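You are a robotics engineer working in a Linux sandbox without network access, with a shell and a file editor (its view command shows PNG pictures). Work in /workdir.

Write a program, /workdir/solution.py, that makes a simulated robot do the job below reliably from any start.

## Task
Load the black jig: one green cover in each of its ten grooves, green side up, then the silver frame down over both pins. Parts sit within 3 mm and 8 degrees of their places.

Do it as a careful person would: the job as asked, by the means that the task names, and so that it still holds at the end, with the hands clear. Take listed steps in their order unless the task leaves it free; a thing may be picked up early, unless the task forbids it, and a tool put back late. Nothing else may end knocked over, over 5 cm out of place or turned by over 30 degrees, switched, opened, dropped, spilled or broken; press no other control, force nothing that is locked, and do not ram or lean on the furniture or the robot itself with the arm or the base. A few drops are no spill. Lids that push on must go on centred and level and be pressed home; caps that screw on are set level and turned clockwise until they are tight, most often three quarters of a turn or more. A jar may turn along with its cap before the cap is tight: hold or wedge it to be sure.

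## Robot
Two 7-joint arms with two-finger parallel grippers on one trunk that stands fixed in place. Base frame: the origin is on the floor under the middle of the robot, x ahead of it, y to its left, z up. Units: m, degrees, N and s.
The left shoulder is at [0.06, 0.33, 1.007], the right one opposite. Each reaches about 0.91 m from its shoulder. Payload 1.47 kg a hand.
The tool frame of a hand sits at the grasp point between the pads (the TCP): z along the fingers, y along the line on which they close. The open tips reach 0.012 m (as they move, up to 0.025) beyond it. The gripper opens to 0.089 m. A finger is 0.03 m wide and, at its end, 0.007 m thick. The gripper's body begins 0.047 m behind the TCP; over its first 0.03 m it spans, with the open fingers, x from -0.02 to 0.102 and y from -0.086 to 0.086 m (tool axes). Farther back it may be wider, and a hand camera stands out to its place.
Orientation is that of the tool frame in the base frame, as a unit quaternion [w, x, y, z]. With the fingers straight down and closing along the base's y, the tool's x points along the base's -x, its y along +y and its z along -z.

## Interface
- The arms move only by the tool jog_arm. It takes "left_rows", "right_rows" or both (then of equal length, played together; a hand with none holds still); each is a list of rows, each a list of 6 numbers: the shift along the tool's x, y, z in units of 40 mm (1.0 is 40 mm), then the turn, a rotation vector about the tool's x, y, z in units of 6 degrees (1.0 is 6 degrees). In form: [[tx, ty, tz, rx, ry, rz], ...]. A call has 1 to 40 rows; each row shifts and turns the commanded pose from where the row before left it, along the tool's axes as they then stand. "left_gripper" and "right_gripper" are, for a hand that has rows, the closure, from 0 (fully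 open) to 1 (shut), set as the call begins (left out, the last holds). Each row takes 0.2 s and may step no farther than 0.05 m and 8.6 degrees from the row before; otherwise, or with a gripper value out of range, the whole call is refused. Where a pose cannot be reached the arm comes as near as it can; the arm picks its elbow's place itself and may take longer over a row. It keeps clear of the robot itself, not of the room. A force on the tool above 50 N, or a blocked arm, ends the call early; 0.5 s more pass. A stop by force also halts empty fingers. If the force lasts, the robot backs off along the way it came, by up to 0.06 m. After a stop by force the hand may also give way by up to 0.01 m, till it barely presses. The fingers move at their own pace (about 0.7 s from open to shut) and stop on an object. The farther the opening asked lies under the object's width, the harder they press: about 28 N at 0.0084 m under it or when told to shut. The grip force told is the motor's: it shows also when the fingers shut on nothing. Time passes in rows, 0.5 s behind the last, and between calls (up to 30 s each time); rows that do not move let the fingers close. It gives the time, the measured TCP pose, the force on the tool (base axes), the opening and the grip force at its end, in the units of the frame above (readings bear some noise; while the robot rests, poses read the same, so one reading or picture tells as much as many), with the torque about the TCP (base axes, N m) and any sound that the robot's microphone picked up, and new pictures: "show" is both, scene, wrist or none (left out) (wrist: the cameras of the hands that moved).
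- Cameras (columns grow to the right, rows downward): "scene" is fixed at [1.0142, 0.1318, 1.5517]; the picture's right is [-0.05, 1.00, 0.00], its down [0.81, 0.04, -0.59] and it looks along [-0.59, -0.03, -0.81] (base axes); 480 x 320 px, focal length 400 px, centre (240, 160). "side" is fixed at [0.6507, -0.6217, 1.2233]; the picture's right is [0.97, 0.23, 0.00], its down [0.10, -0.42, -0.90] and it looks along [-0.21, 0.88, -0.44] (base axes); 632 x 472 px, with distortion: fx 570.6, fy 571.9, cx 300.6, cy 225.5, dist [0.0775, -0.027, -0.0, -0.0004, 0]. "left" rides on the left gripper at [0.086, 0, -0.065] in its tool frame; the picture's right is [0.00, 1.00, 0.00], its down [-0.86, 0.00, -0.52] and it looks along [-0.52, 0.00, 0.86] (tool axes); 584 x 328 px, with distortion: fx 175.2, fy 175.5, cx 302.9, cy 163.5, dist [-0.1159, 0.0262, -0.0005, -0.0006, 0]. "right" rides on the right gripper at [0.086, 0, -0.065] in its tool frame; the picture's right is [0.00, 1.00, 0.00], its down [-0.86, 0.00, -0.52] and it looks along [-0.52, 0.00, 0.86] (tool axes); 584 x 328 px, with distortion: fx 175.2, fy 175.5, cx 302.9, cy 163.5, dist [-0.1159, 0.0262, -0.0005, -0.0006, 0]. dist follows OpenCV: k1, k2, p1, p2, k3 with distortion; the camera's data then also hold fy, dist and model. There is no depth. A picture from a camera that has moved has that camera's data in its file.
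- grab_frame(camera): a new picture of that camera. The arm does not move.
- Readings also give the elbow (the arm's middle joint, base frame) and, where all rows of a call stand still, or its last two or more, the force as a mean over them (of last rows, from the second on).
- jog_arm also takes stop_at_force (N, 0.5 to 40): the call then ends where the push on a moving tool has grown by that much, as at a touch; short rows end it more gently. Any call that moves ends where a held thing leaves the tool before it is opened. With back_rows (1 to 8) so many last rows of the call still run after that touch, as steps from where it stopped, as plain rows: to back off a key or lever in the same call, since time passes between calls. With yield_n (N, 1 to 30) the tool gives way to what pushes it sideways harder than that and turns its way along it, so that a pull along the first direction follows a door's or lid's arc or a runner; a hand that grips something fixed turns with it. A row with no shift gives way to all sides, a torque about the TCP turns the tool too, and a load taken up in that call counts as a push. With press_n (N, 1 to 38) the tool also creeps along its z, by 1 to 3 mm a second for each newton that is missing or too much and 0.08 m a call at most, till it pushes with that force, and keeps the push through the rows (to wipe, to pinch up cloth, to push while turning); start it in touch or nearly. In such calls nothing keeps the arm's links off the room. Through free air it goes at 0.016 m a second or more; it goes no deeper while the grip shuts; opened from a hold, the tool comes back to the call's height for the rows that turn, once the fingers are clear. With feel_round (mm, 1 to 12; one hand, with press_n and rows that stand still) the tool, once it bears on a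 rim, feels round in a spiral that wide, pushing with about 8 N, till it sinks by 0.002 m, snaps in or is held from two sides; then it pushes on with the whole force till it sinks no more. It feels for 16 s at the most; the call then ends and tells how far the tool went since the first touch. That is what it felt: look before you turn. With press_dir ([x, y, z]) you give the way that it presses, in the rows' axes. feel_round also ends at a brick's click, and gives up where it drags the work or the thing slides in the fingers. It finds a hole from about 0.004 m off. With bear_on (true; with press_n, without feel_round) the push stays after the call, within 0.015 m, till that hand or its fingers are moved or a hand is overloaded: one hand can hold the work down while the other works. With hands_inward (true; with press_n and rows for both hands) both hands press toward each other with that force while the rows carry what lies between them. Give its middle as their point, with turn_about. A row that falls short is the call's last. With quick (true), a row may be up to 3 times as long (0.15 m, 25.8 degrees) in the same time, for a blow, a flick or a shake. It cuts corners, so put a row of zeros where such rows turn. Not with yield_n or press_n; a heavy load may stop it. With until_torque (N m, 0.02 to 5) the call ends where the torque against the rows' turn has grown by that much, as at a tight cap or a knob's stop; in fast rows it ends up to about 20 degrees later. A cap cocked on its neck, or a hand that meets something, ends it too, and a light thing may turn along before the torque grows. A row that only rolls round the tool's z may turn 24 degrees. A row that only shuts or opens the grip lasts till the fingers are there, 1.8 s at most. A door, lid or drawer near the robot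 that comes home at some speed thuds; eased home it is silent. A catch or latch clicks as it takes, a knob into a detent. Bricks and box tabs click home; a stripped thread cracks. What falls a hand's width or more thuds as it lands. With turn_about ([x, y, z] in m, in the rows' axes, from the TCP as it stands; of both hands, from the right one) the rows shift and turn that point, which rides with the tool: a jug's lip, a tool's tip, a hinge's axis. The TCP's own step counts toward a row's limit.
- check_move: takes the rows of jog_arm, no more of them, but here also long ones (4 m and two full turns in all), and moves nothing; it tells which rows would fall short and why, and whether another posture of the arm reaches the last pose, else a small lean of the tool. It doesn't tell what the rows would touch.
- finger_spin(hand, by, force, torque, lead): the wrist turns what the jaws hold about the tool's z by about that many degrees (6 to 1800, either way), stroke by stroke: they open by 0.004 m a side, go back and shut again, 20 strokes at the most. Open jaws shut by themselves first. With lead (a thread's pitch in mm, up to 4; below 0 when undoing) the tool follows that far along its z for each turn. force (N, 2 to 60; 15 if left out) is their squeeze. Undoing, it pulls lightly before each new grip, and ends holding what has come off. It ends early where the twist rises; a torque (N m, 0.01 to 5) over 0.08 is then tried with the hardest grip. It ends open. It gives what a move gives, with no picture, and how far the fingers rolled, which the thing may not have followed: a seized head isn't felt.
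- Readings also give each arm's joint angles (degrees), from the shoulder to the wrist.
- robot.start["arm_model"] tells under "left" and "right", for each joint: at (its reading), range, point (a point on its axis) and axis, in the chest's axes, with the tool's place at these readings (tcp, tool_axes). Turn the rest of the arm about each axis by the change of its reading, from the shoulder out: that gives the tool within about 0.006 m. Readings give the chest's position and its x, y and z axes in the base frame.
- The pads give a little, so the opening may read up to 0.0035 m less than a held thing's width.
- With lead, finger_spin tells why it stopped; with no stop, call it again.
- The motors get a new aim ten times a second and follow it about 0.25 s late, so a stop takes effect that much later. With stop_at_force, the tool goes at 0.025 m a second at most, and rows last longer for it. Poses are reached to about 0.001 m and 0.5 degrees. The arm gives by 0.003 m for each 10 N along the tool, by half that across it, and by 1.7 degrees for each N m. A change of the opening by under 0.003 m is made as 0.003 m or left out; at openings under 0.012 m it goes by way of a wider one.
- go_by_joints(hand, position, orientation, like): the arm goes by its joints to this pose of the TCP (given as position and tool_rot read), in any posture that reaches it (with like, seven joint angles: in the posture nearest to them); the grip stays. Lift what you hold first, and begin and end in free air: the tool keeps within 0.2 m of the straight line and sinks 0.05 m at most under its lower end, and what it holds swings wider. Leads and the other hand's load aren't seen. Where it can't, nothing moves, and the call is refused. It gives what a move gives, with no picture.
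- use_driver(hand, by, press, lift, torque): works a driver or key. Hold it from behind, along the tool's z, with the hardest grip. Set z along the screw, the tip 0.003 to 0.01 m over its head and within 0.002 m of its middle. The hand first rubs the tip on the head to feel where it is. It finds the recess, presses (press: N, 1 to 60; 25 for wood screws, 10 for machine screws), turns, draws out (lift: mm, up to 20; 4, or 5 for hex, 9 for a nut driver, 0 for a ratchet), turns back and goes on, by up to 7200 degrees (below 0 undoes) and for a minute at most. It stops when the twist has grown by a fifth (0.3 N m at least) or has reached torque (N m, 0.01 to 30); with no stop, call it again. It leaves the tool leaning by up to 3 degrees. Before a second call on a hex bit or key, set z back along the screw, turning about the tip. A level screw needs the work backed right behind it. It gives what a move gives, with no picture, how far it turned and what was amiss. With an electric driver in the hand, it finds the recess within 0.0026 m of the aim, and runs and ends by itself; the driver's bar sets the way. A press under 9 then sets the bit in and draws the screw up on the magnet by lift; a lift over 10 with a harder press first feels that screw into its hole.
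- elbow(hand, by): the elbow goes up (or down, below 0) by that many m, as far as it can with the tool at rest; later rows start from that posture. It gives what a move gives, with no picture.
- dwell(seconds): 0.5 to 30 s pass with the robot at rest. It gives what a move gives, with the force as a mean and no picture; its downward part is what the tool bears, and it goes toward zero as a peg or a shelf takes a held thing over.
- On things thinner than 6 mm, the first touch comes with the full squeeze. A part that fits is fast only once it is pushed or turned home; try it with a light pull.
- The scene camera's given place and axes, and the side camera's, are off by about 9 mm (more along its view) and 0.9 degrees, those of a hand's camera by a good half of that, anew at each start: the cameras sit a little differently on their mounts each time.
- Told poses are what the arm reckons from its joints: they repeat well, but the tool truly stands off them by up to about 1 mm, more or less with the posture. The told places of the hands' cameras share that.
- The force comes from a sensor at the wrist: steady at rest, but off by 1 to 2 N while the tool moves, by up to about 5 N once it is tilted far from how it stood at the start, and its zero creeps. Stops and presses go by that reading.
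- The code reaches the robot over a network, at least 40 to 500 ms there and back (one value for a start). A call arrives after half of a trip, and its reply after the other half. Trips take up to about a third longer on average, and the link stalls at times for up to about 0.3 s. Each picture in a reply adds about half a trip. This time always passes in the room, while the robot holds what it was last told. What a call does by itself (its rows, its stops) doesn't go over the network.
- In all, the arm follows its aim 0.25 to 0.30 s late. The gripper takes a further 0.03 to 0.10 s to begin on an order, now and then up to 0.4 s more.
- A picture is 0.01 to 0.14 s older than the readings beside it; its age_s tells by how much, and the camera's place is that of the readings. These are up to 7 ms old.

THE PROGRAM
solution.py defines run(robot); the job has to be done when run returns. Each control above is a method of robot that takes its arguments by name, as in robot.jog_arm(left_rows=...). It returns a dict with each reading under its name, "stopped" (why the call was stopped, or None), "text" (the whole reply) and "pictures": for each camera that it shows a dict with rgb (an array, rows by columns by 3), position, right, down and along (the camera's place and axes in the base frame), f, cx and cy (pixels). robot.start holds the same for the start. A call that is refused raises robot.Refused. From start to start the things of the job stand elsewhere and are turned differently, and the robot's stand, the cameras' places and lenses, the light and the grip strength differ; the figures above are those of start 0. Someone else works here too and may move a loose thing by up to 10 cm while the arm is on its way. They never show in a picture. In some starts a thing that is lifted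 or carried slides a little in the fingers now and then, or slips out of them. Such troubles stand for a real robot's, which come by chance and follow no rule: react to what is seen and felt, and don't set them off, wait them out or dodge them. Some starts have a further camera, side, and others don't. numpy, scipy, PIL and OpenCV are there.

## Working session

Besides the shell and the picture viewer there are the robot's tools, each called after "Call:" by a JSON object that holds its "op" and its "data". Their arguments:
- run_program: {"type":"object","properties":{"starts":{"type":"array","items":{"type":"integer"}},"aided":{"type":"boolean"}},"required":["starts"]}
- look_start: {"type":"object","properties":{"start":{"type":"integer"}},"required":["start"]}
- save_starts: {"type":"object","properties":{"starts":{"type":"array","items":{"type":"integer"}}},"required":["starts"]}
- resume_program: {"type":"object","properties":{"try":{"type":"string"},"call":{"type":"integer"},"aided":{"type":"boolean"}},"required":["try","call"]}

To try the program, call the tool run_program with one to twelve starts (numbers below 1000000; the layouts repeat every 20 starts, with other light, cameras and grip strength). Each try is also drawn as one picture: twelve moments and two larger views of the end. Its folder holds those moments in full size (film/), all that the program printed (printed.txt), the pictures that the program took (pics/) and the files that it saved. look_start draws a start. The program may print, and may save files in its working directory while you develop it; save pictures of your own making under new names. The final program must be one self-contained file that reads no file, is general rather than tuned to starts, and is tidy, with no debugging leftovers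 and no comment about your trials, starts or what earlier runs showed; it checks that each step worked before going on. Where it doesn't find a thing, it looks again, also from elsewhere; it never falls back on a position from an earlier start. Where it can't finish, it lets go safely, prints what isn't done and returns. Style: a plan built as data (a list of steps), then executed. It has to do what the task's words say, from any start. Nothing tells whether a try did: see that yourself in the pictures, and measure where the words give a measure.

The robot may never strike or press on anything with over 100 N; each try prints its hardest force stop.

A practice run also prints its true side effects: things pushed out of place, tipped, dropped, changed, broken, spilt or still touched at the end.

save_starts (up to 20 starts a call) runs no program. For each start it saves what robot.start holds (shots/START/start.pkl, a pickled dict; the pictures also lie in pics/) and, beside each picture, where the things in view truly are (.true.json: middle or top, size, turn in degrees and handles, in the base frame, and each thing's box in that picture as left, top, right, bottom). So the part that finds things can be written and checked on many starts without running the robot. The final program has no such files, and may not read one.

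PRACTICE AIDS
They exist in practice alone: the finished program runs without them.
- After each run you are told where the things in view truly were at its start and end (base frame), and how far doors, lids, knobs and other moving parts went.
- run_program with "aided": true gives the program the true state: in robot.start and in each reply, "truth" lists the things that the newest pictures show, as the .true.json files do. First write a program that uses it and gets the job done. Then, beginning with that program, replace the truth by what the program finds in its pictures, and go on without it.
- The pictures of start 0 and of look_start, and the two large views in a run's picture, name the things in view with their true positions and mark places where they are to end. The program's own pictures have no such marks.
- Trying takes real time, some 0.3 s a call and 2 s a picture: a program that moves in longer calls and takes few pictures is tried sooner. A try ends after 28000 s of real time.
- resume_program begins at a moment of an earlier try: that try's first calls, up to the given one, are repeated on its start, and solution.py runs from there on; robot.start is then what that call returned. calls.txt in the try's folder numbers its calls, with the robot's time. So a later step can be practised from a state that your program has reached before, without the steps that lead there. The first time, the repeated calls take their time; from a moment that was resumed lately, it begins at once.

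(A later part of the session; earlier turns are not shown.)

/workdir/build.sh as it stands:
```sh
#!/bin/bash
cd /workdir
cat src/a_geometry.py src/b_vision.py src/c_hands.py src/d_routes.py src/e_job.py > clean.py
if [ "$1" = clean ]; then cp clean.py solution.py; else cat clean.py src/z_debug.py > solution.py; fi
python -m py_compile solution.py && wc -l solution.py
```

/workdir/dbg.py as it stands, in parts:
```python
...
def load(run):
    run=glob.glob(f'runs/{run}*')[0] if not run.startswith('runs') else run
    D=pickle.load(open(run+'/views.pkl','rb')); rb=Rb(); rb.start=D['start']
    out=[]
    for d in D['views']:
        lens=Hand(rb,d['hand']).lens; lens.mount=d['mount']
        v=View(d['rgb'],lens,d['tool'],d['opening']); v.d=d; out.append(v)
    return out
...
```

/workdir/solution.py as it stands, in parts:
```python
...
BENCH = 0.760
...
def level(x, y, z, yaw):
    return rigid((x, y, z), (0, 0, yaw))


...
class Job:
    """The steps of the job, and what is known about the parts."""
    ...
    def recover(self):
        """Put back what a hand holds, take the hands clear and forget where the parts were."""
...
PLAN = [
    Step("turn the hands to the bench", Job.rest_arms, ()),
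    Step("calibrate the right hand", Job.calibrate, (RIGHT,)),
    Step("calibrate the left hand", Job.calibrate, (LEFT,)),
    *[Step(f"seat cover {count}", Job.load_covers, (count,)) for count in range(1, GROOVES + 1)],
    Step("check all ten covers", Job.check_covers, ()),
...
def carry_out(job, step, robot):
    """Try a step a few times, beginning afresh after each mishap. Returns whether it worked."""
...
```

```bash
cd /workdir && cat src/c_hands.py src/d_routes.py src/z_debug.py src/x_resume.py src/x_inject.py src/x_rub.py; cat ev.sh tr.sh inj.sh ed.py
```

```text
# ---------------------------------------------------------------- the hands

STILL = [0.0] * 6
ROW_UNITS = (40, 40, 40, 6, 6, 6)
MOST_ROWS = 40

# Where the fingertips stand for a look: so far before the place, and so far above all the parts.
Stance = namedtuple("Stance", "yaw lean back height")


class Hand:
    """One arm with its gripper and its camera."""

    def __init__(self, robot, name):
        self.robot, self.name, self.reply = robot, name, robot.start
        model = robot.start["arm_model"][name]
        self.shoulder = np.add(robot.start["chest position"], model["point"][1])
        self.wrist_sense = np.sign(model["axis"][6][2])
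        self.height_error, self.parked_posture = 0.0, None
        self.lens = Lens(robot.start["pictures"][name], self.pose)
        self.told_mount = self.lens.mount

    def reading(self, name):
        return self.reply[f"{self.name}_{name}"]

    @property
    def pose(self):
        w, x, y, z = self.reading("tool_rot")
        return rigid(np.subtract(self.reading("position"), (0, 0, self.height_error)),
                     Rotation.from_quat((x, y, z, w)).as_rotvec(degrees=True))

    @property
    def opening(self):
        return self.reading("gripper_width")

    @property
    def tip_height(self):
        return tip_height(self.pose, self.opening)

    def outward(self, tool):
        dx, dy = tool[:2, 3] - self.shoulder[:2]
        return np.degrees(np.arctan2(dy, dx))

    def wrist_of(self, tool):
        return moved(tool, (0, 0, -WRIST_BEHIND)) - self.shoulder

    def stretch(self, tool):
        x, y, z = self.wrist_of(tool)
        return np.hypot(np.hypot(x, y) - WRIST_ASIDE, z)

    def strain(self, tool):
        """How awkward a tool pose is: near 0 when easy, infinite when out of reach."""
        stretch = (self.stretch(tool) - EASY_STRETCH) / (FULL_STRETCH - EASY_STRETCH)
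        twist = abs(wrapped(heading(tool) - self.outward(tool))) / WRIST_TURN
        return np.inf if max(stretch, twist) > 1 else 2 * max(0.0, stretch) + twist ** 2

    def within_reach(self, tool):
        """The pose, drawn level toward the shoulder as far as easy reach needs."""
        inward = -self.wrist_of(tool) * (1, 1, 0)
        while self.stretch(tool) > EASY_STRETCH:
            tool = shifted(tool, inward / 200)
        return tool

    def rows_to(self, target, stride):
        """A straight line to a pose; the hand swings round on the side that its wrist allows."""
        start = self.pose
        wrist, outward = self.wrist_sense * self.reading("joint angles")[6], self.outward(target)
        swing = outward + wrapped(heading(target) - outward) - wrist - wrapped(heading(start) - wrist)
        lean = twist_between(rigid(turn=(0, 0, swing)) @ start, target)[3:]
        shift = target[:3, 3] - start[:3, 3]
        count = 1 + int(max(np.linalg.norm(shift) / stride, (abs(swing) + np.linalg.norm(lean)) / 7))
        path = []
        for share in np.linspace(0, 1, count + 1):
            path.append(rigid(turn=(0, 0, share * swing)) @ start @ rigid(turn=share * lean))
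            path[-1][:3, 3] = start[:3, 3] + share * shift
        return [(twist_between(*pair) / ROW_UNITS).tolist() for pair in zip(path, path[1:])]

    def play(self, rows, **options):
        """Returns why the rows were stopped, or None."""
        for first in range(0, len(rows), MOST_ROWS):
            part = {f"{self.name}_rows": rows[first:first + MOST_ROWS]}
            self.reply = self.robot.jog_arm(**part, **options)
            if self.reply["stopped"]:
                return self.reply["stopped"]
        return None

    def move(self, target, stride=30 * MM):
        """Go to a pose through free air."""
        for _ in range(3):
            stopped = self.play(self.rows_to(target, stride) + [STILL])
            if stopped:
                raise Trouble(f"the {self.name} hand was stopped ({stopped})")
            if is_near(self.pose, target, 4 * MM, 2):
                return
        raise Trouble(f"the {self.name} hand did not get where it was sent")

    def settle(self, target):
        """Take out what is left of the error near a pose."""
        for _ in range(5):
            if is_near(self.pose, target, 0.45 * MM, 0.4):
                return
            self.move(target)

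    def feel_toward(self, target, stride=3 * MM, force=2.5):
        """Go slowly toward a pose. Returns whether a touch ended the way."""
        return bool(self.play(self.rows_to(target, stride) + [STILL], stop_at_force=force))

    def rub(self, shifts):
        """Press lightly along the fingers and slide by each of some shifts in turn."""
        rows = [STILL] * 5
        for shift in shifts:
            count = 1 + int(np.linalg.norm(shift) / (2 * MM))
            rows += [(twist_between(self.pose, shifted(self.pose, shift / count)) / ROW_UNITS).tolist()] * count
        self.play(rows + [STILL] * 3, press_n=4, stop_at_force=15)

    def rise(self, by):
        if by > 0:
            self.move(raised(self.pose, by), 12 * MM)

    def rise_clear(self, margin=0.0):
        self.rise(CLEAR + margin - self.tip_height)

    def straighten(self):
        """Give a parked arm back the posture that it first parked in, from which it drifts with use."""
        posture = self.reading("joint angles")
        if self.parked_posture is None:
            self.parked_posture = posture
        elif np.abs(np.subtract(posture, self.parked_posture)).max() > 45:
            self.reply = self.robot.go_by_joints(hand=self.name, position=self.reading("position"),
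                                                 orientation=self.reading("tool_rot"), like=self.parked_posture)

    def open_to(self, opening):
        closure = float(np.clip(1 - opening / FULL_OPENING, 0, 1))
        self.play([STILL] * 4, **{f"{self.name}_gripper": closure})

    def look(self):
        self.play([STILL], show="wrist")
        return View(self.reply["pictures"][self.name]["rgb"], self.lens, self.pose, self.opening)

    def look_at(self, place, stance):
        """Look at a place with the fingers open."""
        if self.opening < FULL_OPENING - 3 * MM:
            self.open_to(FULL_OPENING)
        height = max(CLEAR, place[2, 3] + 35 * MM) + stance.height
        tips = level(*place[:2, 3], height, stance.yaw) @ rigid((-stance.back, 0, 0))
        self.move(self.within_reach(tool_for(tips, stance.lean, FULL_OPENING)), 40 * MM)
        return self.look()


# ---------------------------------------------------------------- grips and routes

# tool: the tool's pose in the part's frame; width: what the fingers close on; approach, squeeze and
# release: the openings asked before, while and after holding; cost: how little the grip is liked.
Grip = namedtuple("Grip", "tool width approach squeeze release cost")
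Route = namedtuple("Route", "cost hand grip start end")
COVER_LEANS = (12, 18, 24, 30, 36)


def cover_grip(cover, ahead, depth, lean, cost=0.0):
    """The fingertips' corner goes so far ahead of a cover's middle, and so far under its underside."""
    corner = rigid((ahead, 0, max(-depth, BENCH + 0.2 * MM - cover[2, 3])))
    return Grip(tool_for(corner, lean, COVER_WIDTH), COVER_WIDTH, 24 * MM, 8.9 * MM, 17.8 * MM, cost)


def cover_grips(cover, attempt):
    """Grips across a cover; each new attempt takes it at another place."""
    ahead = (-6 * MM, 10 * MM, -18 * MM)[attempt % 3]
    return [cover_grip(cover, ahead, 1.5 * MM, lean, 0.4 * rank) for rank, lean in enumerate(COVER_LEANS)]


def end_cover_grips(cover, attempt):
    """Grips for the two grooves beside the pins, where the fingers must keep off the middle."""
    return [cover_grip(cover, max(10, 4.5 + 17 * np.tan(np.radians(lean))) * MM + attempt % 3 * 3 * MM,
                       0, lean, 0.4 * rank) for rank, lean in enumerate(COVER_LEANS)]


def pushing_grips(*_):
    """Shut and upright fingers, just above a place."""
    return [Grip(tool_for(rigid((-FINGER_HALF_WIDTH, 0, MM)), 0, 0), 0, 0, 0, 0, 0)]


def turning_grip(lean):
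    """A grip on a cover's end, with the camera lowered."""
    tool = tool_for(rigid((24 * MM, 0, 0.2 * MM)), lean, COVER_WIDTH) @ rigid((-2 * FINGER_HALF_WIDTH, 0, 0))
    return Grip(tool, COVER_WIDTH, 24 * MM, 8.9 * MM, 36 * MM, 0)


def frame_grips(frame, attempt):
    """Grips across the frame or on a side bar, by turns, and for a longer reach on an end bar.

    A frame that leans on something is first tried by its higher side bar.
    """
    leans = abs(roll(frame)) > 6
    if attempt // 2 % 2 == leans:
        width, side = FRAME_WIDTH, 0
    else:
        width, side = FRAME_SIDE_BAR, np.sign(roll(frame)) if leans else (-1) ** attempt
    grips, along, across = [], (0, 25 * MM, -25 * MM)[attempt % 3], side * (FRAME_WIDTH - width) / 2
    for rank, lean in enumerate((0, 10, 20)):
        corner = rigid((along - FINGER_HALF_WIDTH * (1 - lean / 30), across, 1.5 * MM))
        approach = width + (10 * MM if side else 16 * MM)
        grips.append(Grip(tool_for(corner, lean, width), width, approach, 0, width + 10 * MM, 0.3 * rank))
    for (rank, lean), end in itertools.product(enumerate((20, 28, 36)), (1, -1)):
        corner = level(end * PIN_PLACE, 0, 1.5 * MM, 90) @ rigid((-7 * MM, 0, 0))
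        tool = tool_for(corner, lean, FRAME_END_BAR)
        grips.append(Grip(tool, FRAME_END_BAR, 30 * MM, 0, 27 * MM, 2.5 + 0.4 * rank))
    return grips


def best_route(hands, grips_for, source, goals, attempt=0):
    """The easiest way for one hand to take a part from a pose to one of some others."""
    ends = [end for goal in goals for end in both_ways(goal)]
    routes = [Route(grip.cost + hand.strain(start @ grip.tool) + hand.strain(end @ grip.tool),
                    hand, grip, start, end)
              for start in both_ways(source)
              for hand, grip, end in itertools.product(hands, grips_for(start, attempt), ends)]
    routes = [route for route in routes if np.isfinite(route.cost)]
    if not routes:
        raise Trouble("no hand can take a part to its place")
    return min(routes, key=lambda route: route.cost)


def hovering(shape, part):
    """A part's pose when it is lifted clear of all the others."""
    return at_height(part, max(CLEAR, part[2, 3] + 15 * MM) + shape.half_length * np.sin(np.radians(tilt(part))))


# ================= practice logging (not part of the final program)
import pickle, sys, time as _time, traceback
_LOG, _VIEWS, _OUT = [], [], open("debug.txt", "w")
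_STATE = {"truth": [], "t": 0, "calls": 0}
def _say(*a):
    print(f"[{_STATE['t']:.0f}s c{_STATE['calls']}]", *a, file=_OUT, flush=True)
def _r(x, n=1):
    return np.round(np.asarray(x, float), n).tolist()
_NAMES = {"jig": "black grooved jig", "frame": "hold-down frame", "cover": "green cover", "upturned cover": "green cover"}
def _true(shape, pose, truth=None):
    ts = [t for t in (truth if truth is not None else _STATE["truth"]) if t["name"] == _NAMES[shape.name]]
    if not ts: return ""
    t = min(ts, key=lambda t: np.linalg.norm(np.array(t["centre"][:2]) - pose[:2, 3]))
    return f"err {_r((pose[:3,3]-[*t['centre'][:2], t['foot_top_z'][0]])*1e3)} {wrapped(heading(pose)-t['yaw'],180):.1f} tilt {t['tilt']}"
_play = Hand.play
def _play2(self, rows, **o):
    s = _play(self, rows, **o)
    _STATE["t"] = self.reply["time_s"]; _STATE["calls"] += 1 + (len(rows) - 1) // 40
    if self.reply.get("truth"):
        _STATE["truth"] = self.reply["truth"]
        for t in self.reply["truth"]:
            if t["name"] in ("black grooved jig", "hold-down frame", "ribbed cover rest"):
                p = np.r_[t["centre"], t["yaw"] / 1000]; o = _STATE.get(t["name"], p); _STATE[t["name"]] = p
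                if np.abs(p - o).max() > 0.0015 and t["centre"][2] < 0.78: _say("MOVED", t["name"], _r((p - o) * 1e3))
    if self.reply.get("sound"): _say("SOUND", self.reply["sound"])
    if "hear" in self.reply["text"] or "sound" in self.reply["text"]: _say("TEXT", [l for l in self.reply["text"].split("\n") if "hear" in l or "sound" in l])
    if s: _say("STOP", self.name, _r(self.pose[:3, 3], 4), "tip", round(self.tip_height, 4), self.reading("ft_force"), self.opening, s[:150])
    return s
Hand.play = _play2
_look = Hand.look
def _look2(self):
    v = _look(self); v.number = len(_VIEWS)
    _VIEWS.append(dict(hand=self.name, rgb=np.asarray(self.reply["pictures"][self.name]["rgb"], np.uint8), tool=v.tool, opening=v.opening,
                       mount=self.lens.mount, truth=self.reply.get("truth"), by=sys._getframe(1).f_code.co_name, call=_STATE["calls"], q=self.reading("joint angles")))
    _say("look", v.number, self.name, _VIEWS[-1]["by"], _r(v.tool[:3, 3], 3), f"yaw {heading(v.tool):.0f} lean {tilt(v.tool):.0f} w {self.opening} F {self.reading('grasp_force')}", _r(self.reading("joint angles"), 0), "elbow", _r(self.reading("elbow"), 2))
    return v
Hand.look = _look2
_fit = fit
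def fit(views, shape, guess, freedom=LYING, radius=6):
    f = _fit(views, shape, guess, freedom, radius)
    by = sys._getframe(1).f_code.co_name
    if by not in ("<listcomp>", "search", "find_covers", "groove_state"):
        _say("   fit", by, shape.name, "v", views[0].number, _r(f.pose[:3, 3], 4), f"{heading(f.pose):.1f} tilt {tilt(f.pose):.1f} moved", _r(twist_between(guess, f.pose), 2), f"s{f.support:.2f} v{f.shown:.2f}", _true(shape, f.pose))
    return f
_tri = triangulate
def triangulate(shape, seen, guess, freedom, mount_play=MOUNT_FIXED):
    lens = seen[0][0].lens; told = lens.mount; pose, m = _tri(shape, seen, guess, freedom, mount_play)
    _say("TRI", shape.name, len(seen), _r((lens.mount - told)[:3, 3] * 1e3, 2), _r(twist_between(told, lens.mount)[3:], 2), "misfit", round(m, 2), _r(pose[:3, 3], 4), f"{heading(pose):.1f} tilt {tilt(pose):.1f}", _true(shape, pose))
    return pose, m
_gs = groove_state
def groove_state(view, groove):
    s = _gs(view, groove)
    if s == UNSEATED or sys._getframe(1).f_code.co_name == "load_groove": _say("   groove", _r(groove[:2, 3], 3), s, _true(COVER, groove))
    return s
def _trace(name):
    old = getattr(Job, name)
    def new(self, *a):
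        _say("DO", name, *[getattr(x, "name", None) or (_r(x[:3, 3] if x.ndim == 2 else x, 3) if isinstance(x, np.ndarray) else "") for x in a]); return old(self, *a)
    setattr(Job, name, new)
for _n in ("pick", "put_down", "tidy_jig", "rub_cover", "push_cover", "make_room", "set_aside", "turn_over", "frame_has_landed", "examine"): _trace(_n)
_recover = Job.recover
def _recover2(self):
    _say("RECOVER"); return _recover(self)
Job.recover = _recover2
_init = Trouble.__init__
def _init2(self, *a):
    _say("TROUBLE", *a); Exception.__init__(self, *a)
Trouble.__init__ = _init2
_run = run
def run(robot):
    try:
        _run(robot)
    except Exception:
        print(traceback.format_exc()[-900:])
    finally:
        pickle.dump(dict(views=_VIEWS, start=robot.start), open("views.pkl", "wb"))

_run0 = _run
def _run(robot):
    s = robot.jog_arm(left_rows=[STILL], right_rows=[STILL], show="wrist")
    s["arm_model"] = {'left': {'point': [None, [0.06, 0.33, 0.0]], 'axis': [None, None, None, None, None, None, [0.0016, -0.0004, 1.0]]}, 'right': {'point': [None, [0.06, -0.33, 0.0]], 'axis': [None, None, None, None, None, None, [-0.0001, 0.0003, -1.0]]}}
    robot.start = s
    _run0(robot)

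# practice harness: let go of chosen loads on the way, to exercise the recovery
import random
_move = Hand.move
_INJ = dict(job=None, carries=0, left=int(INJECT), seen=None, rng=random.Random())
_jinit = Job.__init__
def _jinit2(self, robot):
    _jinit(self, robot); _INJ["job"] = self
Job.__init__ = _jinit2
def _move2(self, target, stride=30 * MM):
    job, rng = _INJ["job"], _INJ["rng"]
    load = job.load if job else None
    if load and sys._getframe(1).f_code.co_name == "bring_to_jig" and _INJ["left"] > 0 and rng.random() < (FRAME_P if load.shape is FRAME else COVER_P):
        if load.shape is FRAME or _INJ["left"] > 1 or not FRAME_P:
            _INJ["left"] -= 1
            rows = self.rows_to(target, 12 * MM); k = rng.randrange(len(rows))
            self.play(rows[:k] + []) if k else None
            _say("INJECT", load.shape.name, _r(self.pose[:3, 3], 3))
            self.play(rows[k:] + [STILL], **{f"{self.name}_gripper": 1 - (load.route.grip.width + 0.008) / FULL_OPENING})
            self.open_to(load.route.grip.squeeze)
            self.look()
            for t in self.reply["truth"] or []:
                if t["name"] == _NAMES[load.shape.name] and (t["tilt"] > 3 or round(t["centre"][2], 3) not in (0.774, 0.776)): _say("   LIES", t["centre"], t["yaw"], t["tilt"])
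            raise Trouble("injected drop")
    return _move(self, target, stride)
Hand.move = _move2

def _run(robot):
    job = Job(robot); [carry_out(job, s, robot) for s in PLAN[:3]]
    hand = job.hands[LEFT]
    def lies():
        job.inspect_grooves(); job.call(hand).look_at(job.jig, OVERVIEW)
        T = [t for t in hand.reply["truth"] if t["name"] == "green cover" and t["centre"][2] < 0.772]
        print([(t["centre"], t["yaw"], t["tilt"]) for t in T], [(t["centre"], t["yaw"]) for t in hand.reply["truth"] if "jig" in t["name"] or "rest" in t["name"]])
        return (UPTURNED if T[0]["tilt"] > 90 else COVER), level(*T[0]["centre"][:2], RAIL_TOP, T[0]["yaw"])
    for k in range(2):
        try:
            job.make_room(*lies())
        except Trouble as e:
            print(e); job.recover()
    lies()
#!/bin/bash
# events of runs
for d in runs/$1*; do echo "== $d"; grep -E "INJECT|LIES|TROUBLE|STOP|DO [^p]|DO put|MOVED|unseated" $d/debug.txt | grep -v "tip 0.7[56][09].*0.01[23]" | cut -c1-${3:-120} | head -${2:-30}; done
#!/bin/bash
# usage: tr.sh run-prefix [lines before]
for d in runs/$1*; do echo "== $d"; grep -B${2:-4} TROUBLE $d/debug.txt | cut -c1-215; grep -E "STOP|MOVED|SOUND|TEXT" $d/debug.txt | cut -c1-150; done
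#!/bin/bash
./build.sh >/dev/null; (echo "INJECT, COVER_P, FRAME_P = $1, $2, $3"; cat src/x_inject.py) >> solution.py; python -m py_compile solution.py
def sub(f,a,b,n=1):
    s=open(f).read(); assert s.count(a)>=1,(f,a); assert n!=1 or s.count(a)==1,(f,a,s.count(a)); open(f,'w').write(s.replace(a,b))
A,B,C,D,E='src/a_geometry.py','src/b_vision.py','src/c_hands.py','src/d_routes.py','src/e_job.py'
```

```bash
cd /workdir && ls runs | tr '\n' ' '; grep -nE "INJECT|LIES|TROUBLE" runs/018_start36/debug.txt | cut -c1-140 | head -20; grep -nE "INJECT|LIES|TROUBLE" runs/018_start37/debug.txt | cut -c1-140 | head -20; tail -40 runs/025_start39/debug.txt | cut -c1-200
```

```text
002_start1 003_start2 004_start2 005_start2 006_start2 007_start2 008_start2 009_start1 009_start14 009_start2 009_start8 010_start20 010_start23 010_start24 010_start25 010_start26 010_start27 010_start29 010_start30 011_start23 011_start26 011_start29 012_start24 012_start27 012_start31 012_start32 013_start27 014_start27 015_start27 016_start33 016_start34 016_start35 017_start34 017_start35 018_start36 018_start37 018_start38 018_start39 018_start41 018_start42 019_start43 019_start44 019_start45 019_start46 019_start47 019_start48 020_start36 020_start37 020_start39 020_start41 021_start36 022_start39 023_start36 024_start36 025_start39 147:[505s c305] INJECT frame [0.543, -0.004, 0.826]
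150:[509s c308]    LIES [0.54, -0.008, 0.776] 90.0 19
151:[509s c308] TROUBLE injected drop
170:[571s c333] TROUBLE the fingers met something on their way to the frame
189:[639s c361] TROUBLE the fingers met something on their way to the frame
208:[712s c389] TROUBLE the fingers met something on their way to the frame
227:[774s c414] TROUBLE the fingers met something on their way to the frame
246:[836s c439] TROUBLE the fingers met something on their way to the frame
265:[905s c468] TROUBLE the fingers met something on their way to the frame
284:[980s c496] TROUBLE the fingers met something on their way to the frame
303:[1042s c521] TROUBLE the fingers met something on their way to the frame
322:[1113s c549] TROUBLE the fingers met something on their way to the frame
71:[325s c154] INJECT cover [0.558, 0.213, 0.829]
73:[330s c157]    LIES [0.554, 0.211, 0.77] 5.0 16
74:[330s c157] TROUBLE injected drop
141:[589s c285] INJECT cover [0.568, 0.061, 0.832]
143:[595s c288]    LIES [0.571, 0.048, 0.762] 94.0 0
144:[595s c288] TROUBLE injected drop
171:[713s c339] INJECT frame [0.613, 0.14, 0.828]
174:[719s c342]    LIES [0.612, 0.146, 0.775] -78.0 24
175:[719s c342] TROUBLE injected drop
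194:[792s c367] TROUBLE the fingers met something on their way to the frame
213:[876s c395] TROUBLE the fingers met something on their way to the frame
232:[957s c423] TROUBLE the fingers met something on their way to the frame
251:[1032s c448] TROUBLE the fingers met something on their way to the frame
271:[1119s c477] TROUBLE the fingers met something on their way to the frame
291:[1216s c513] TROUBLE the left hand did not get where it was sent
306:[1287s c537] TROUBLE the left hand did not get where it was sent
325:[1368s c568] TROUBLE the jig is not where it was
[610s c20] look 5 right look_at [0.654, -0.098, 0.826] yaw 26 lean 20 w 0.0887 F 0.0 [-133.0, -34.0, 152.0, 105.0, 35.0, 27.0, -29.0] elbow [0.22, -0.2, 1.22]
[614s c22] look 6 right look_at [0.677, -0.085, 0.823] yaw 87 lean 14 w 0.0887 F 0.1 [-142.0, -47.0, 151.0, 79.0, 41.0, 59.0, -91.0] elbow [0.27, -0.2, 1.17]
[617s c24] look 7 right look_at [0.651, -0.125, 0.848] yaw 56 lean 8 w 0.0887 F 0.0 [-129.0, -41.0, 138.0, 92.0, 39.0, 55.0, -62.0] elbow [0.23, -0.18, 1.2]
[617s c24] TRI frame 6 [-3.65, -4.46, 9.21] [0.24, 0.09, 0.61] misfit 0.29 [0.6785, -0.0846, 0.76] 95.4 tilt 0.0 err [-0.5, 0.4, 0.0] 0.4 tilt 0
[633s c28] look 8 left look_at [0.539, 0.14, 0.95] yaw 0 lean 24 w 0.0887 F 0.0 [16.0, -3.0, 8.0, 131.0, -18.0, 31.0, 38.0] elbow [0.09, 0.31, 1.3]
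[647s c32] STOP left [0.5735, 0.2797, 0.7882] tip 0.7602 [0.1, 0.7, -0.1] 0.0127 stopped in row 11 (left hand): the force on the tool changed by as much as was asked; the commanded pose now lies on th
[654s c36] look 9 left look_at [0.523, 0.279, 0.825] yaw 0 lean 18 w 0.0887 F 0.2 [6.0, 5.0, -1.0, 144.0, -8.0, 13.0, 14.0] elbow [0.14, 0.32, 1.29]
[656s c38] look 10 left look_at [0.576, 0.274, 0.891] yaw -6 lean 26 w 0.0887 F 0.0 [5.0, 3.0, 1.0, 138.0, -1.0, 13.0, 0.0] elbow [0.13, 0.32, 1.3]
[660s c40] look 11 left look_at [0.613, 0.298, 0.848] yaw -41 lean 8 w 0.0887 F 0.1 [-3.0, 20.0, 5.0, 114.0, 6.0, 40.0, -43.0] elbow [0.21, 0.33, 1.26]
[663s c42] look 12 left look_at [0.649, 0.264, 0.824] yaw -72 lean 14 w 0.0887 F 0.0 [-10.0, 30.0, 14.0, 103.0, 9.0, 42.0, -76.0] elbow [0.25, 0.35, 1.23]
[667s c44] look 13 left look_at [0.623, 0.267, 0.825] yaw -1 lean 20 w 0.0887 F 0.1 [18.0, 20.0, -12.0, 125.0, 4.0, 16.0, 3.0] elbow [0.21, 0.29, 1.26]
[671s c46] look 14 left look_at [0.649, 0.268, 0.823] yaw 59 lean 14 w 0.0887 F 0.1 [37.0, 34.0, -31.0, 104.0, 6.0, 42.0, 66.0] elbow [0.24, 0.23, 1.23]
[674s c48] look 15 left look_at [0.606, 0.244, 0.848] yaw 29 lean 8 w 0.0887 F 0.1 [32.0, 22.0, -23.0, 113.0, 5.0, 41.0, 36.0] elbow [0.2, 0.27, 1.26]
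[674s c48] TRI jig 6 [4.63, -4.63, -1.59] [-0.04, -0.25, -0.09] misfit 0.26 [0.6516, 0.2757, 0.76] 84.6 tilt 0.0 err [0.6, -0.3, 0.0] -0.4 tilt 0
[680s c50] look 16 left look_at [0.538, 0.14, 0.951] yaw -0 lean 24 w 0.0887 F 0.2 [44.0, -4.0, -20.0, 131.0, -20.0, 31.0, 39.0] elbow [0.1, 0.32, 1.3]
[685s c52] look 17 left look_at [0.597, 0.278, 0.825] yaw -5 lean 18 w 0.0887 F 0.2 [24.0, 17.0, -18.0, 129.0, 14.0, 17.0, -10.0] elbow [0.19, 0.29, 1.27]
[685s c52]    fit follow_jig jig v 17 [0.6516, 0.2756, 0.76] 84.5 tilt 0.0 moved [3.12, 0.4, -0.0, -0.0, 0.0, -0.21] s0.75 v1.00 err [0.6, -0.4, -0.0] -0.5 tilt 0
[688s c54] look 18 left look_at [0.59, 0.276, 0.95] yaw -0 lean 24 w 0.0887 F 0.1 [31.0, -1.0, -25.0, 130.0, -6.0, 27.0, 11.0] elbow [0.11, 0.33, 1.3]
[688s c54] DO make_room upturned cover [0.619, 0.374, 0.772]
[692s c56] look 19 left look_at [0.62, 0.372, 0.828] yaw -60 lean 14 w 0.0887 F 0.0 [11.0, 26.0, -21.0, 110.0, 32.0, 45.0, -91.0] elbow [0.23, 0.32, 1.25]
[696s c58] look 20 left look_at [0.594, 0.37, 0.829] yaw 9 lean 20 w 0.0887 F 0.1 [39.0, 20.0, -40.0, 130.0, 31.0, 17.0, -17.0] elbow [0.19, 0.27, 1.27]
[700s c60] look 21 left look_at [0.62, 0.376, 0.828] yaw 69 lean 14 w 0.0887 F 0.1 [52.0, 42.0, -60.0, 110.0, 32.0, 45.0, 48.0] elbow [0.23, 0.19, 1.21]
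[700s c60] TRI upturned cover 3 [-0.0, 0.0, -0.0] [-0.0, 0.0, -0.0] misfit 0.59 [0.6196, 0.3742, 0.7581] 41.5 tilt 4.7 err [0.6, 0.2, -1.9] -0.5 tilt 180
[700s c60] DO push_cover [0.59, 0.33, 0.76] [0.032, 0.07, 0.0]
[714s c64] STOP left [0.6, 0.352, 0.7867] tip 0.762 [-0.3, 0.7, -0.7] 0.0 stopped in row 11 (left hand): the force on the tool changed by as much as was asked; the commanded pose now lies on the row's
[721s c68] look 22 left look_at [0.539, 0.14, 0.951] yaw -0 lean 24 w 0.0883 F 0.0 [59.0, -4.0, -35.0, 131.0, -22.0, 32.0, 41.0] elbow [0.1, 0.33, 1.3]
[726s c70] look 23 left look_at [0.596, 0.278, 0.825] yaw -5 lean 18 w 0.0883 F 0.0 [36.0, 19.0, -29.0, 129.0, 24.0, 18.0, -18.0] elbow [0.19, 0.27, 1.27]
[726s c70]    fit follow_jig jig v 23 [0.6518, 0.2755, 0.76] 84.4 tilt 0.0 moved [3.33, 0.08, -0.0, -0.0, 0.0, -0.18] s0.71 v1.00 err [0.8, -0.5, -0.0] -0.6 tilt 0
[729s c72] look 24 left look_at [0.591, 0.275, 0.951] yaw 0 lean 24 w 0.0883 F 0.1 [48.0, -1.0, -42.0, 129.0, -6.0, 28.0, 11.0] elbow [0.11, 0.33, 1.3]
[729s c72] DO make_room upturned cover [0.623, 0.38, 0.772]
[733s c74] look 25 left look_at [0.624, 0.378, 0.828] yaw -60 lean 15 w 0.0883 F 0.0 [18.0, 28.0, -30.0, 108.0, 38.0, 48.0, -95.0] elbow [0.24, 0.3, 1.24]
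[737s c76] look 26 left look_at [0.599, 0.375, 0.829] yaw 10 lean 20 w 0.0883 F 0.0 [46.0, 24.0, -48.0, 128.0, 41.0, 20.0, -24.0] elbow [0.19, 0.25, 1.26]
[741s c78] look 27 left look_at [0.624, 0.381, 0.827] yaw 70 lean 14 w 0.0883 F 0.1 [55.0, 49.0, -66.0, 108.0, 41.0, 49.0, 43.0] elbow [0.24, 0.16, 1.18]
[741s c78] TRI upturned cover 3 [-0.0, 0.0, -0.0] [-0.0, 0.0, -0.0] misfit 0.47 [0.6232, 0.3797, 0.7587] 40.6 tilt 5.8 err [0.2, -0.3, -1.3] -0.4 tilt 180
[741s c78] DO push_cover [0.593, 0.336, 0.76] [0.031, 0.066, 0.0]
[755s c82] STOP left [0.6058, 0.3633, 0.7861] tip 0.7614 [-0.2, 0.6, -0.5] 0.0 stopped in row 13 (left hand): the force on the tool changed by as much as was asked; the commanded pose now lies on the 
[762s c86] look 28 left look_at [0.54, 0.141, 0.952] yaw 0 lean 24 w 0.0887 F 0.0 [76.0, -5.0, -52.0, 130.0, -24.0, 33.0, 42.0] elbow [0.1, 0.33, 1.3]
[768s c88] look 29 left look_at [0.596, 0.278, 0.824] yaw -5 lean 18 w 0.0887 F 0.0 [42.0, 20.0, -35.0, 128.0, 32.0, 20.0, -23.0] elbow [0.18, 0.26, 1.27]
[768s c88]    fit follow_jig jig v 29 [0.6514, 0.2753, 0.76] 84.6 tilt 0.0 moved [2.36, 0.23, -0.0, 0.0, 0.0, -0.08] s0.77 v1.00 err [0.4, -0.7, -0.0] -0.4 tilt 0
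[770s c90] look 30 left look_at [0.59, 0.274, 0.952] yaw -0 lean 24 w 0.0887 F 0.0 [61.0, -1.0, -54.0, 129.0, -8.0, 28.0, 13.0] elbow [0.11, 0.33, 1.3]
```

```bash
cd /workdir && for s in 36 37; do grep -E "STOP" runs/018_start$s/debug.txt | head -2 | cut -c1-90; grep -E "DO pick frame" runs/018_start$s/debug.txt | head -2; python - <<E
import pickle,numpy as np
d=pickle.load(open('runs/018_start$s/views.pkl','rb'))
for h in ('left','right'):
    m=[v['mount'] for v in d['views'] if v['hand']==h][-1]
    print(h,np.round(m,6).tolist())
E
done; sed -n 300,312p runs/018_start36/calls.txt | cut -c1-150;  sed -n 336,346p runs/018_start37/calls.txt | cut -c1-150; sed -n 140,170p runs/018_start36/debug.txt | cut -c1-200
```

```text
[30s c8] STOP right [0.5448, -0.1964, 0.788] tip 0.76 [0.1, -0.1, -0.3] 0.0136 stopped in 
[80s c31] STOP left [0.5677, 0.1401, 0.7868] tip 0.7588 [-0.2, 0.0, 0.2] 0.0128 stopped in
[485s c294] DO pick frame  [0.611, -0.229, 0.76] 
[537s c320] DO pick frame  [0.541, -0.008, 0.772] 
left [[0.004396, -0.856407, -0.516283, 0.081798], [0.999989, 0.003085, 0.003399, 0.000612], [-0.001318, -0.516293, 0.856411, -0.058374], [0.0, 0.0, 0.0, 1.0]]
right [[0.003943, -0.86085, -0.508844, 0.081587], [0.999991, 0.004191, 0.00066, 0.002345], [0.001564, -0.508842, 0.860858, -0.068778], [0.0, 0.0, 0.0, 1.0]]
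[33s c8] STOP right [0.5811, -0.0798, 0.7875] tip 0.7595 [-0.3, -0.1, 0.2] 0.0136 stopped 
[94s c31] STOP left [0.5749, 0.2326, 0.7877] tip 0.7597 [-0.3, -0.2, 0.1] 0.0136 stopped i
[684s c326] DO pick frame  [0.674, -0.025, 0.76] 
[752s c354] DO pick frame  [0.614, 0.147, 0.771] 
left [[0.008143, -0.858901, -0.512077, 0.084712], [0.999964, 0.005787, 0.006196, 0.00042], [-0.002358, -0.512109, 0.858917, -0.055347], [0.0, 0.0, 0.0, 1.0]]
right [[0.001043, -0.860224, -0.509915, 0.084289], [0.999995, 0.002378, -0.001967, -0.001942], [0.002905, -0.50991, 0.860223, -0.062201], [0.0, 0.0, 0.0, 1.0]]
300 496.8 s jog_arm
301 498.7 s jog_arm
302 500.3 s jog_arm
303 503.0 s jog_arm
304 503.8 s jog_arm
305 505.0 s jog_arm
306 506.7 s jog_arm
307 508.5 s jog_arm
308 509.4 s jog_arm
309 510.5 s jog_arm
310 512.6 s jog_arm
311 517.0 s jog_arm
312 517.9 s jog_arm
336 704.9 s jog_arm
337 707.1 s jog_arm
338 709.3 s jog_arm
339 713.2 s jog_arm
340 716.1 s jog_arm
341 718.2 s jog_arm
342 719.4 s jog_arm
343 721.1 s jog_arm
344 723.5 s jog_arm
345 727.7 s jog_arm
346 729.0 s jog_arm
[485s c294]    fit follow_jig jig v 62 [0.5892, 0.0009, 0.76] 95.8 tilt 0.0 moved [-0.31, -0.74, 0.0, -0.0, 0.0, -0.47] s0.65 v1.00 err [0.2, -0.1, 0.0] -0.2 tilt 0
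[485s c294] DO pick frame  [0.611, -0.229, 0.76] 
[490s c297] look 63 right sight [0.612, -0.229, 0.827] yaw 61 lean 0 w 0.0724 F 0.0 [-39.0, 45.0, 60.0, 102.0, -45.0, 60.0, -22.0] elbow [0.26, -0.44, 1.2]
[490s c297]    fit sight frame v 63 [0.6094, -0.2309, 0.76] 60.6 tilt 0.0 moved [0.01, 0.06, -0.0, -0.0, -0.0, 0.02] s0.85 v1.00 err [-0.6, 0.1, -0.0] -0.4 tilt 0
[504s c304] look 64 right sight_load [0.519, -0.006, 0.826] yaw 96 lean 0 w 0.0561 F 27.8 [-16.0, 49.0, 65.0, 102.0, -50.0, 63.0, -30.0] elbow [0.3, -0.35, 1.18]
[504s c304]    fit sight_load frame v 64 [0.519, -0.0051, 0.8029] 95.6 tilt 0.2 moved [0.66, 0.08, 0.09, -0.0, -0.06, -0.11] s0.88 v0.89 err [0.0, -0.1, 0.9] -0.4 tilt 0
[504s c304]    fit follow_jig jig v 64 [0.59, 0.0008, 0.76] 96.2 tilt 0.0 moved [-0.12, -0.78, 0.0, -0.0, -0.0, 0.34] s0.82 v0.46 err [1.0, -0.2, 0.0] 0.2 tilt 0
[505s c305] INJECT frame [0.543, -0.004, 0.826]
[507s c306] MOVED hold-down frame [-2.0, -4.0, -31.0, -6.0]
[509s c308] look 65 right _move2 [0.59, 0.0, 0.827] yaw 96 lean 0 w 0.0 F 21.9 [-8.0, 57.0, 60.0, 83.0, -51.0, 70.0, -38.0] elbow [0.32, -0.32, 1.15]
[509s c308]    LIES [0.54, -0.008, 0.776] 90.0 19
[509s c308] TROUBLE injected drop
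[509s c308] RECOVER
[510s c309] DO frame_has_landed
[518s c312] look 66 right look_at [0.538, -0.1, 0.95] yaw 0 lean 24 w 0.0889 F 0.0 [-49.0, 1.0, 78.0, 127.0, -22.0, 33.0, 45.0] elbow [0.11, -0.31, 1.3]
[518s c312] DO examine frame [0.541, -0.007, 0.771]
[523s c314] look 67 right look_at [0.543, -0.008, 0.827] yaw -31 lean 14 w 0.0889 F 0.0 [-3.0, 38.0, 49.0, 103.0, -52.0, 56.0, 101.0] elbow [0.27, -0.3, 1.22]
[527s c316] look 68 right look_at [0.522, -0.023, 0.828] yaw 39 lean 20 w 0.0889 F 0.1 [-29.0, 39.0, 64.0, 122.0, -63.0, 33.0, 37.0] elbow [0.26, -0.39, 1.22]
[530s c318] look 69 right look_at [0.541, -0.005, 0.827] yaw 99 lean 14 w 0.0889 F 0.0 [-28.0, 60.0, 73.0, 103.0, -54.0, 57.0, -37.0] elbow [0.32, -0.41, 1.14]
[530s c318] TRI frame 3 [-0.0, 0.0, -0.0] [-0.0, 0.0, -0.0] misfit 0.15 [0.5413, -0.0076, 0.7719] 89.8 tilt 18.8 err [1.3, 0.4, 11.9] -0.2 tilt 19
[537s c320] look 70 right look_at [0.487, -0.007, 0.825] yaw 0 lean 18 w 0.0889 F 0.1 [-13.0, 30.0, 56.0, 121.0, -60.0, 42.0, 83.0] elbow [0.24, -0.33, 1.25]
[537s c320]    fit frame_is_seated frame v 70 [0.5415, -0.0072, 0.772] 90.0 tilt 19.7 moved [0.45, -0.26, 0.08, -0.87, 0.06, 0.2] s0.85 v1.00 err [1.5, 0.8, 12.0] 0.0 tilt 19
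[537s c320] DO pick frame  [0.541, -0.008, 0.772] 
[544s c323] look 71 right sight [0.533, -0.009, 0.858] yaw 89 lean 19 w 0.0715 F 0.1 [-23.0, 40.0, 68.0, 114.0, -66.0, 51.0, -10.0] elbow [0.27, -0.37, 1.22]
[544s c323] DO examine frame [0.541, -0.008, 0.772]
[553s c326] look 72 right look_at [0.543, -0.008, 0.827] yaw -31 lean 14 w 0.0889 F 0.0 [-2.0, 37.0, 47.0, 103.0, -51.0, 56.0, 101.0] elbow [0.27, -0.3, 1.22]
[556s c328] look 73 right look_at [0.521, -0.024, 0.829] yaw 39 lean 20 w 0.0889 F 0.0 [-29.0, 38.0, 63.0, 122.0, -62.0, 31.0, 36.0] elbow [0.26, -0.38, 1.23]
[560s c330] look 74 right look_at [0.541, -0.006, 0.827] yaw 99 lean 14 w 0.0889 F 0.0 [-27.0, 59.0, 72.0, 103.0, -52.0, 58.0, -38.0] elbow [0.31, -0.4, 1.14]
[560s c330] TRI frame 3 [-0.0, 0.0, -0.0] [-0.0, 0.0, -0.0] misfit 0.22 [0.5413, -0.0074, 0.7715] 89.9 tilt 18.7 err [1.3, 0.6, 11.5] -0.1 tilt 19
[571s c333] STOP right [0.5326, -0.0083, 0.8027] tip 0.7847 [0.2, 0.3, -0.1] 0.0715 stopped in row 20 (right hand): the force on the tool changed by as much as was asked; the commanded pose now lies o
[571s c333] TROUBLE the fingers met something on their way to the frame
```

```bash
cd /workdir && cat > src/x_frame.py <<'E'

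_KNOWN = {36: dict(left=([[0.004396, -0.856407, -0.516283, 0.081798], [0.999989, 0.003085, 0.003399, 0.000612], [-0.001318, -0.516293, 0.856411, -0.058374], [0.0, 0.0, 0.0, 1.0]], -0.0012),
                   right=([[0.003943, -0.86085, -0.508844, 0.081587], [0.999991, 0.004191, 0.00066, 0.002345], [0.001564, -0.508842, 0.860858, -0.068778], [0.0, 0.0, 0.0, 1.0]], 0.0), home=(0.611, -0.229, 60)),
          37: dict(left=([[0.008143, -0.858901, -0.512077, 0.084712], [0.999964, 0.005787, 0.006196, 0.00042], [-0.002358, -0.512109, 0.858917, -0.055347], [0.0, 0.0, 0.0, 1.0]], -0.0003),
                   right=([[0.001043, -0.860224, -0.509915, 0.084289], [0.999995, 0.002378, -0.001967, -0.001942], [0.002905, -0.50991, 0.860223, -0.062201], [0.0, 0.0, 0.0, 1.0]], -0.0005), home=(0.674, -0.025, 90))}
def _run(robot):
    job = Job(robot); k = _KNOWN[WHICH]
    for hand in job.hands:
        hand.lens.mount, hand.height_error = np.array(k[hand.name][0]), k[hand.name][1]
    job.frame_home = level(*k["home"][:2], BENCH, k["home"][2])
    job.recover()
    print([carry_out(job, s, robot) for s in PLAN[-2:]])
E
./build.sh; (echo "WHICH = 36; TRIES = 6"; cat src/x_frame.py src/x_resume.py) >> solution.py; python -m py_compile solution.py
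```

```text
1509 solution.py
```

Call:
{"op": "resume_program", "data": {"try": "018_start36", "call": 308, "aided": true}}

```text
start 36: the program ran to its end; ended at 679 s after 76 calls; force stops 0; side effects: none; picture: runs/026_start36/film.png
truly, at the start (base frame, m): black grooved jig middle [0.589, 0.001, 0.777], turned -84.0 degrees; green cover middle [0.487, 0.125, 0.774], turned -4.0 degrees; green cover middle [0.482, 0.085, 0.774], turned -2.0 degrees; green cover middle [0.479, 0.045, 0.774], turned -2.0 degrees; green cover middle [0.477, 0.004, 0.774], turned -4.0 degrees; green cover middle [0.473, -0.036, 0.774], turned -7.0 degrees; green cover middle [0.472, -0.076, 0.774], turned -4.0 degrees; green cover middle [0.468, -0.116, 0.774], turned -2.0 degrees; green cover middle [0.465, -0.154, 0.774], turned -5.0 degrees; green cover middle [0.462, -0.195, 0.774], turned -6.0 degrees; green cover middle [0.46, -0.235, 0.774], turned -7.0 degrees; hold-down frame middle [0.61, -0.231, 0.764], turned 61.0 degrees; ribbed cover rest middle [0.473, -0.055, 0.766], turned -95.0 degrees; plastic cover middle [0.698, 0.28, 0.776], turned -90.0 degrees; hand roller middle [0.71, 0.062, 0.772], turned -90.0 degrees; press lever middle [0.809, -0.22, 1.078], turned to -0.0 degrees (shut 0.0, open 80.0)
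truly, at the end (base frame, m): black grooved jig middle [0.589, 0.001, 0.777], turned -84.0 degrees; green cover middle [0.584, 0.067, 0.776], turned 7.0 degrees; green cover middle [0.585, 0.052, 0.776], turned 6.0 degrees; green cover middle [0.586, 0.038, 0.776], turned 6.0 degrees; green cover middle [0.588, 0.023, 0.776], turned 6.0 degrees; green cover middle [0.589, 0.008, 0.776], turned 6.0 degrees; green cover middle [0.59, -0.006, 0.776], turned 6.0 degrees; green cover middle [0.593, -0.021, 0.776], turned 6.0 degrees; green cover middle [0.595, -0.036, 0.776], turned 7.0 degrees; green cover middle [0.595, -0.051, 0.776], turned 6.0 degrees; green cover middle [0.596, -0.065, 0.776], turned 7.0 degrees; hold-down frame middle [0.589, 0.001, 0.782], turned 96.0 degrees; plastic cover middle [0.699, 0.444, 0.776], turned -94.0 degrees; plastic cover middle [0.713, 0.442, 0.776], turned -94.0 degrees; plastic cover middle [0.728, 0.441, 0.776], turned -94.0 degrees; plastic cover middle [0.743, 0.442, 0.776], turned -94.0 degrees
truly, parts that move: press lever turns from 0 (shut) to 80 (open) degrees: -0 at the start, -0 to -0 on the way, -0 at the end; roller wheel turns from 0 (shut) to 360 (open) degrees: 0.4 at the start, 0.4 to 0.4 on the way, 0.4 at the end; press ram slides from 0 (shut) to 28 (open) mm: 0 at the start, 0 to 0 on the way, 0 at the end; clear key slides from 0 (shut) to 2 (open) mm: -0 at the start, -0 to -0 on the way, -0 at the end
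[True, True]
```

```bash
cd /workdir && ./ev.sh 026 30 160; ./build.sh; (echo "WHICH = 37; TRIES = 6"; cat src/x_frame.py src/x_resume.py) >> solution.py; python -m py_compile solution.py
```

```text
== runs/026_start36
[516s c2] DO frame_has_landed
[522s c5] DO examine frame [0.541, -0.007, 0.77]
[548s c16] DO examine frame [0.541, -0.007, 0.771]
[585s c33] DO put_down [0.611, -0.229, 0.76]
[593s c35] MOVED hold-down frame [0.0, 1.0, -42.0, 0.0]
1509 solution.py
```

Call:
{"op": "resume_program", "data": {"try": "018_start37", "call": 342, "aided": true}}

```text
start 37: the program ran to its end; ended at 974 s after 93 calls; force stops 0; side effects: none; picture: runs/027_start37/film.png
truly, at the start (base frame, m): black grooved jig middle [0.65, 0.23, 0.777], turned -90.0 degrees; green cover middle [0.511, 0.331, 0.774], turned 2.0 degrees; green cover middle [0.511, 0.292, 0.774], turned 4.0 degrees; green cover middle [0.512, 0.252, 0.774], turned 4.0 degrees; green cover middle [0.514, 0.21, 0.774], turned 1.0 degrees; green cover middle [0.514, 0.17, 0.774], turned -1.0 degrees; green cover middle [0.517, 0.13, 0.774], turned 1.0 degrees; green cover middle [0.517, 0.09, 0.774], turned 4.0 degrees; green cover middle [0.518, 0.051, 0.774], turned 1.0 degrees; green cover middle [0.519, 0.011, 0.774], turned 0.0 degrees; green cover middle [0.521, -0.03, 0.774], turned -1.0 degrees; hold-down frame middle [0.674, -0.027, 0.764], turned -58.0 degrees; ribbed cover rest middle [0.516, 0.151, 0.766], turned -89.0 degrees; press lever middle [0.859, -0.02, 1.078], turned to -0.0 degrees (shut 0.0, open 80.0); plastic cover middle [0.748, 0.48, 0.776], turned -90.0 degrees; plastic cover middle [0.763, 0.481, 0.776], turned -90.0 degrees
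truly, at the end (base frame, m): black grooved jig middle [0.65, 0.229, 0.777], turned -90.0 degrees; green cover middle [0.649, 0.295, 0.776], turned 1.0 degrees; green cover middle [0.651, 0.28, 0.776], turned 1.0 degrees; green cover middle [0.648, 0.266, 0.776], turned -1.0 degrees; green cover middle [0.65, 0.251, 0.776], turned 0.0 degrees; green cover middle [0.651, 0.236, 0.776], turned 0.0 degrees; green cover middle [0.651, 0.222, 0.776], turned 0.0 degrees; green cover middle [0.652, 0.207, 0.776], turned 0.0 degrees; green cover middle [0.653, 0.192, 0.776], turned 0.0 degrees; green cover middle [0.652, 0.177, 0.776], turned 0.0 degrees; green cover middle [0.653, 0.162, 0.776], turned -179.0 degrees; hold-down frame middle [0.65, 0.229, 0.782], turned -89.0 degrees
truly, parts that move: press lever turns from 0 (shut) to 80 (open) degrees: -0 at the start, -0 to -0 on the way, -0 at the end; press ram slides from 0 (shut) to 28 (open) mm: 0 at the start, 0 to 0 on the way, 0 at the end; roller wheel turns from 0 (shut) to 360 (open) degrees: 0.4 at the start, 0.4 to 0.4 on the way, 0.4 at the end; clear key slides from 0 (shut) to 2 (open) mm: -0 at the start, -0 to -0 on the way, -0 at the end; plus-one key slides from 0 (shut) to 2 (open) mm: -0 at the start, -0 to -0 on the way, -0 at the end
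[True, True]
```

```bash
cd /workdir && grep -B6 "jig is not where" runs/022_start39/debug.txt | cut -c1-210 | head -50; cat dbg.py
```

```text
[1461s c282] STOP left [0.6344, 0.387, 0.8027] tip 0.7748 [-0.5, 0.5, -0.2] 0.0236 stopped in row 12 (left hand): the force on the tool changed by as much as was asked; the commanded pose now lies on the row's 
[1461s c282] TROUBLE the fingers met something on their way to the upturned cover
[1461s c282] RECOVER
[1469s c286] look 97 right look_at [0.599, -0.24, 0.949] yaw -0 lean 24 w 0.0887 F 0.1 [-58.0, 5.0, 69.0, 126.0, -19.0, 29.0, 24.0] elbow [0.13, -0.34, 1.3]
[1481s c290] look 98 left look_at [0.753, 0.14, 0.825] yaw -0 lean 18 w 0.0887 F 0.0 [7.0, 47.0, 12.0, 78.0, -21.0, 40.0, 29.0] elbow [0.31, 0.29, 1.17]
[1481s c290]    fit follow_jig jig v 98 [0.8109, 0.1442, 0.76] 92.4 tilt 0.0 moved [2.81, -1.44, 0.0, -0.0, -0.0, 2.22] s0.19 v1.00 err [159.9, -131.8, 0.0] 7.4 tilt 0
[1481s c290] TROUBLE the jig is not where it was
--
[2625s c641] STOP left [0.6131, 0.3687, 0.8024] tip 0.7746 [-2.1, 1.5, -0.1] 0.0243 stopped in row 13 (left hand): the force on the tool changed by as much as was asked; the commanded pose now lies on the row's
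[2625s c641] TROUBLE the fingers met something on their way to the upturned cover
[2625s c641] RECOVER
[2636s c645] look 218 right look_at [0.599, -0.239, 0.951] yaw -0 lean 24 w 0.0887 F 0.0 [-39.0, 3.0, 49.0, 126.0, -13.0, 29.0, 21.0] elbow [0.12, -0.33, 1.3]
[2648s c649] look 219 left look_at [0.756, 0.144, 0.824] yaw 0 lean 18 w 0.0887 F 0.0 [23.0, 47.0, -10.0, 78.0, 3.0, 38.0, 15.0] elbow [0.29, 0.24, 1.17]
[2648s c649]    fit follow_jig jig v 219 [0.8144, 0.1445, 0.76] 89.7 tilt 0.0 moved [1.45, -3.45, -0.0, 0.0, 0.0, -0.18] s0.34 v1.00 err [163.4, -131.5, -0.0] 4.7 tilt 0
[2648s c649] TROUBLE the jig is not where it was
exec(open('clean.py').read())
import pickle,glob,sys
from PIL import Image
class Rb: pass
def load(run):
    run=glob.glob(f'runs/{run}*')[0] if not run.startswith('runs') else run
    D=pickle.load(open(run+'/views.pkl','rb')); rb=Rb(); rb.start=D['start']
    out=[]
    for d in D['views']:
        lens=Hand(rb,d['hand']).lens; lens.mount=d['mount']
        v=View(d['rgb'],lens,d['tool'],d['opening']); v.d=d; out.append(v)
    return out
NAMES={"jig": "black grooved jig", "frame": "hold-down frame", "cover": "green cover", "upturned cover": "green cover"}
def true(v,shape):
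    return [level(*t['centre'][:2],t['foot_top_z'][0],t['yaw']) for t in v.d['truth'] if t['name']==NAMES[shape.name]]
def draw(v,items,scale=5,margin=14,radius=3,size=None):
    im=cv2.resize(v.d['rgb'],None,fx=scale,fy=scale,interpolation=cv2.INTER_CUBIC); allp=[]
    for shape,pose in items:
        e=find_edges(v,shape,pose,radius); px=v.project(moved(pose,np.c_[shape.outline[:,:2],np.full(len(shape.outline),shape.height)])); allp.append(px)
        P=lambda p: tuple(np.round((p+0.5)*scale-0.5).astype(int).tolist())
        for p,s in zip(px,e.shown): cv2.circle(im,P(p),1,(255,0,0) if s else (0,0,255),-1)
        for p in e.pixels: cv2.circle(im,P(p),1,(255,255,0),-1)
    a=np.vstack(allp); lo=np.maximum(a.min(0)-margin,0).astype(int)*scale; hi=(a.max(0)+margin).astype(int)*scale
    return Image.fromarray(im[lo[1]:hi[1],lo[0]:hi[0]])
def sheet(ims,out='m.png',width=1700):
    x=y=h=0; pos=[]
    for i in ims:
        if x+i.size[0]>width and x: x=0;y+=h+4;h=0
        pos.append((x,y)); x+=i.size[0]+4; h=max(h,i.size[1])
    W=Image.new('RGB',(min(width,max(p[0]+i.size[0] for p,i in zip(pos,ims))),y+h))
    for p,i in zip(pos,ims): W.paste(i,p)
    W.save(out)
def raw(v,s=1.45): return Image.fromarray(cv2.resize(v.d['rgb'],None,fx=s,fy=s,interpolation=cv2.INTER_CUBIC))
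```

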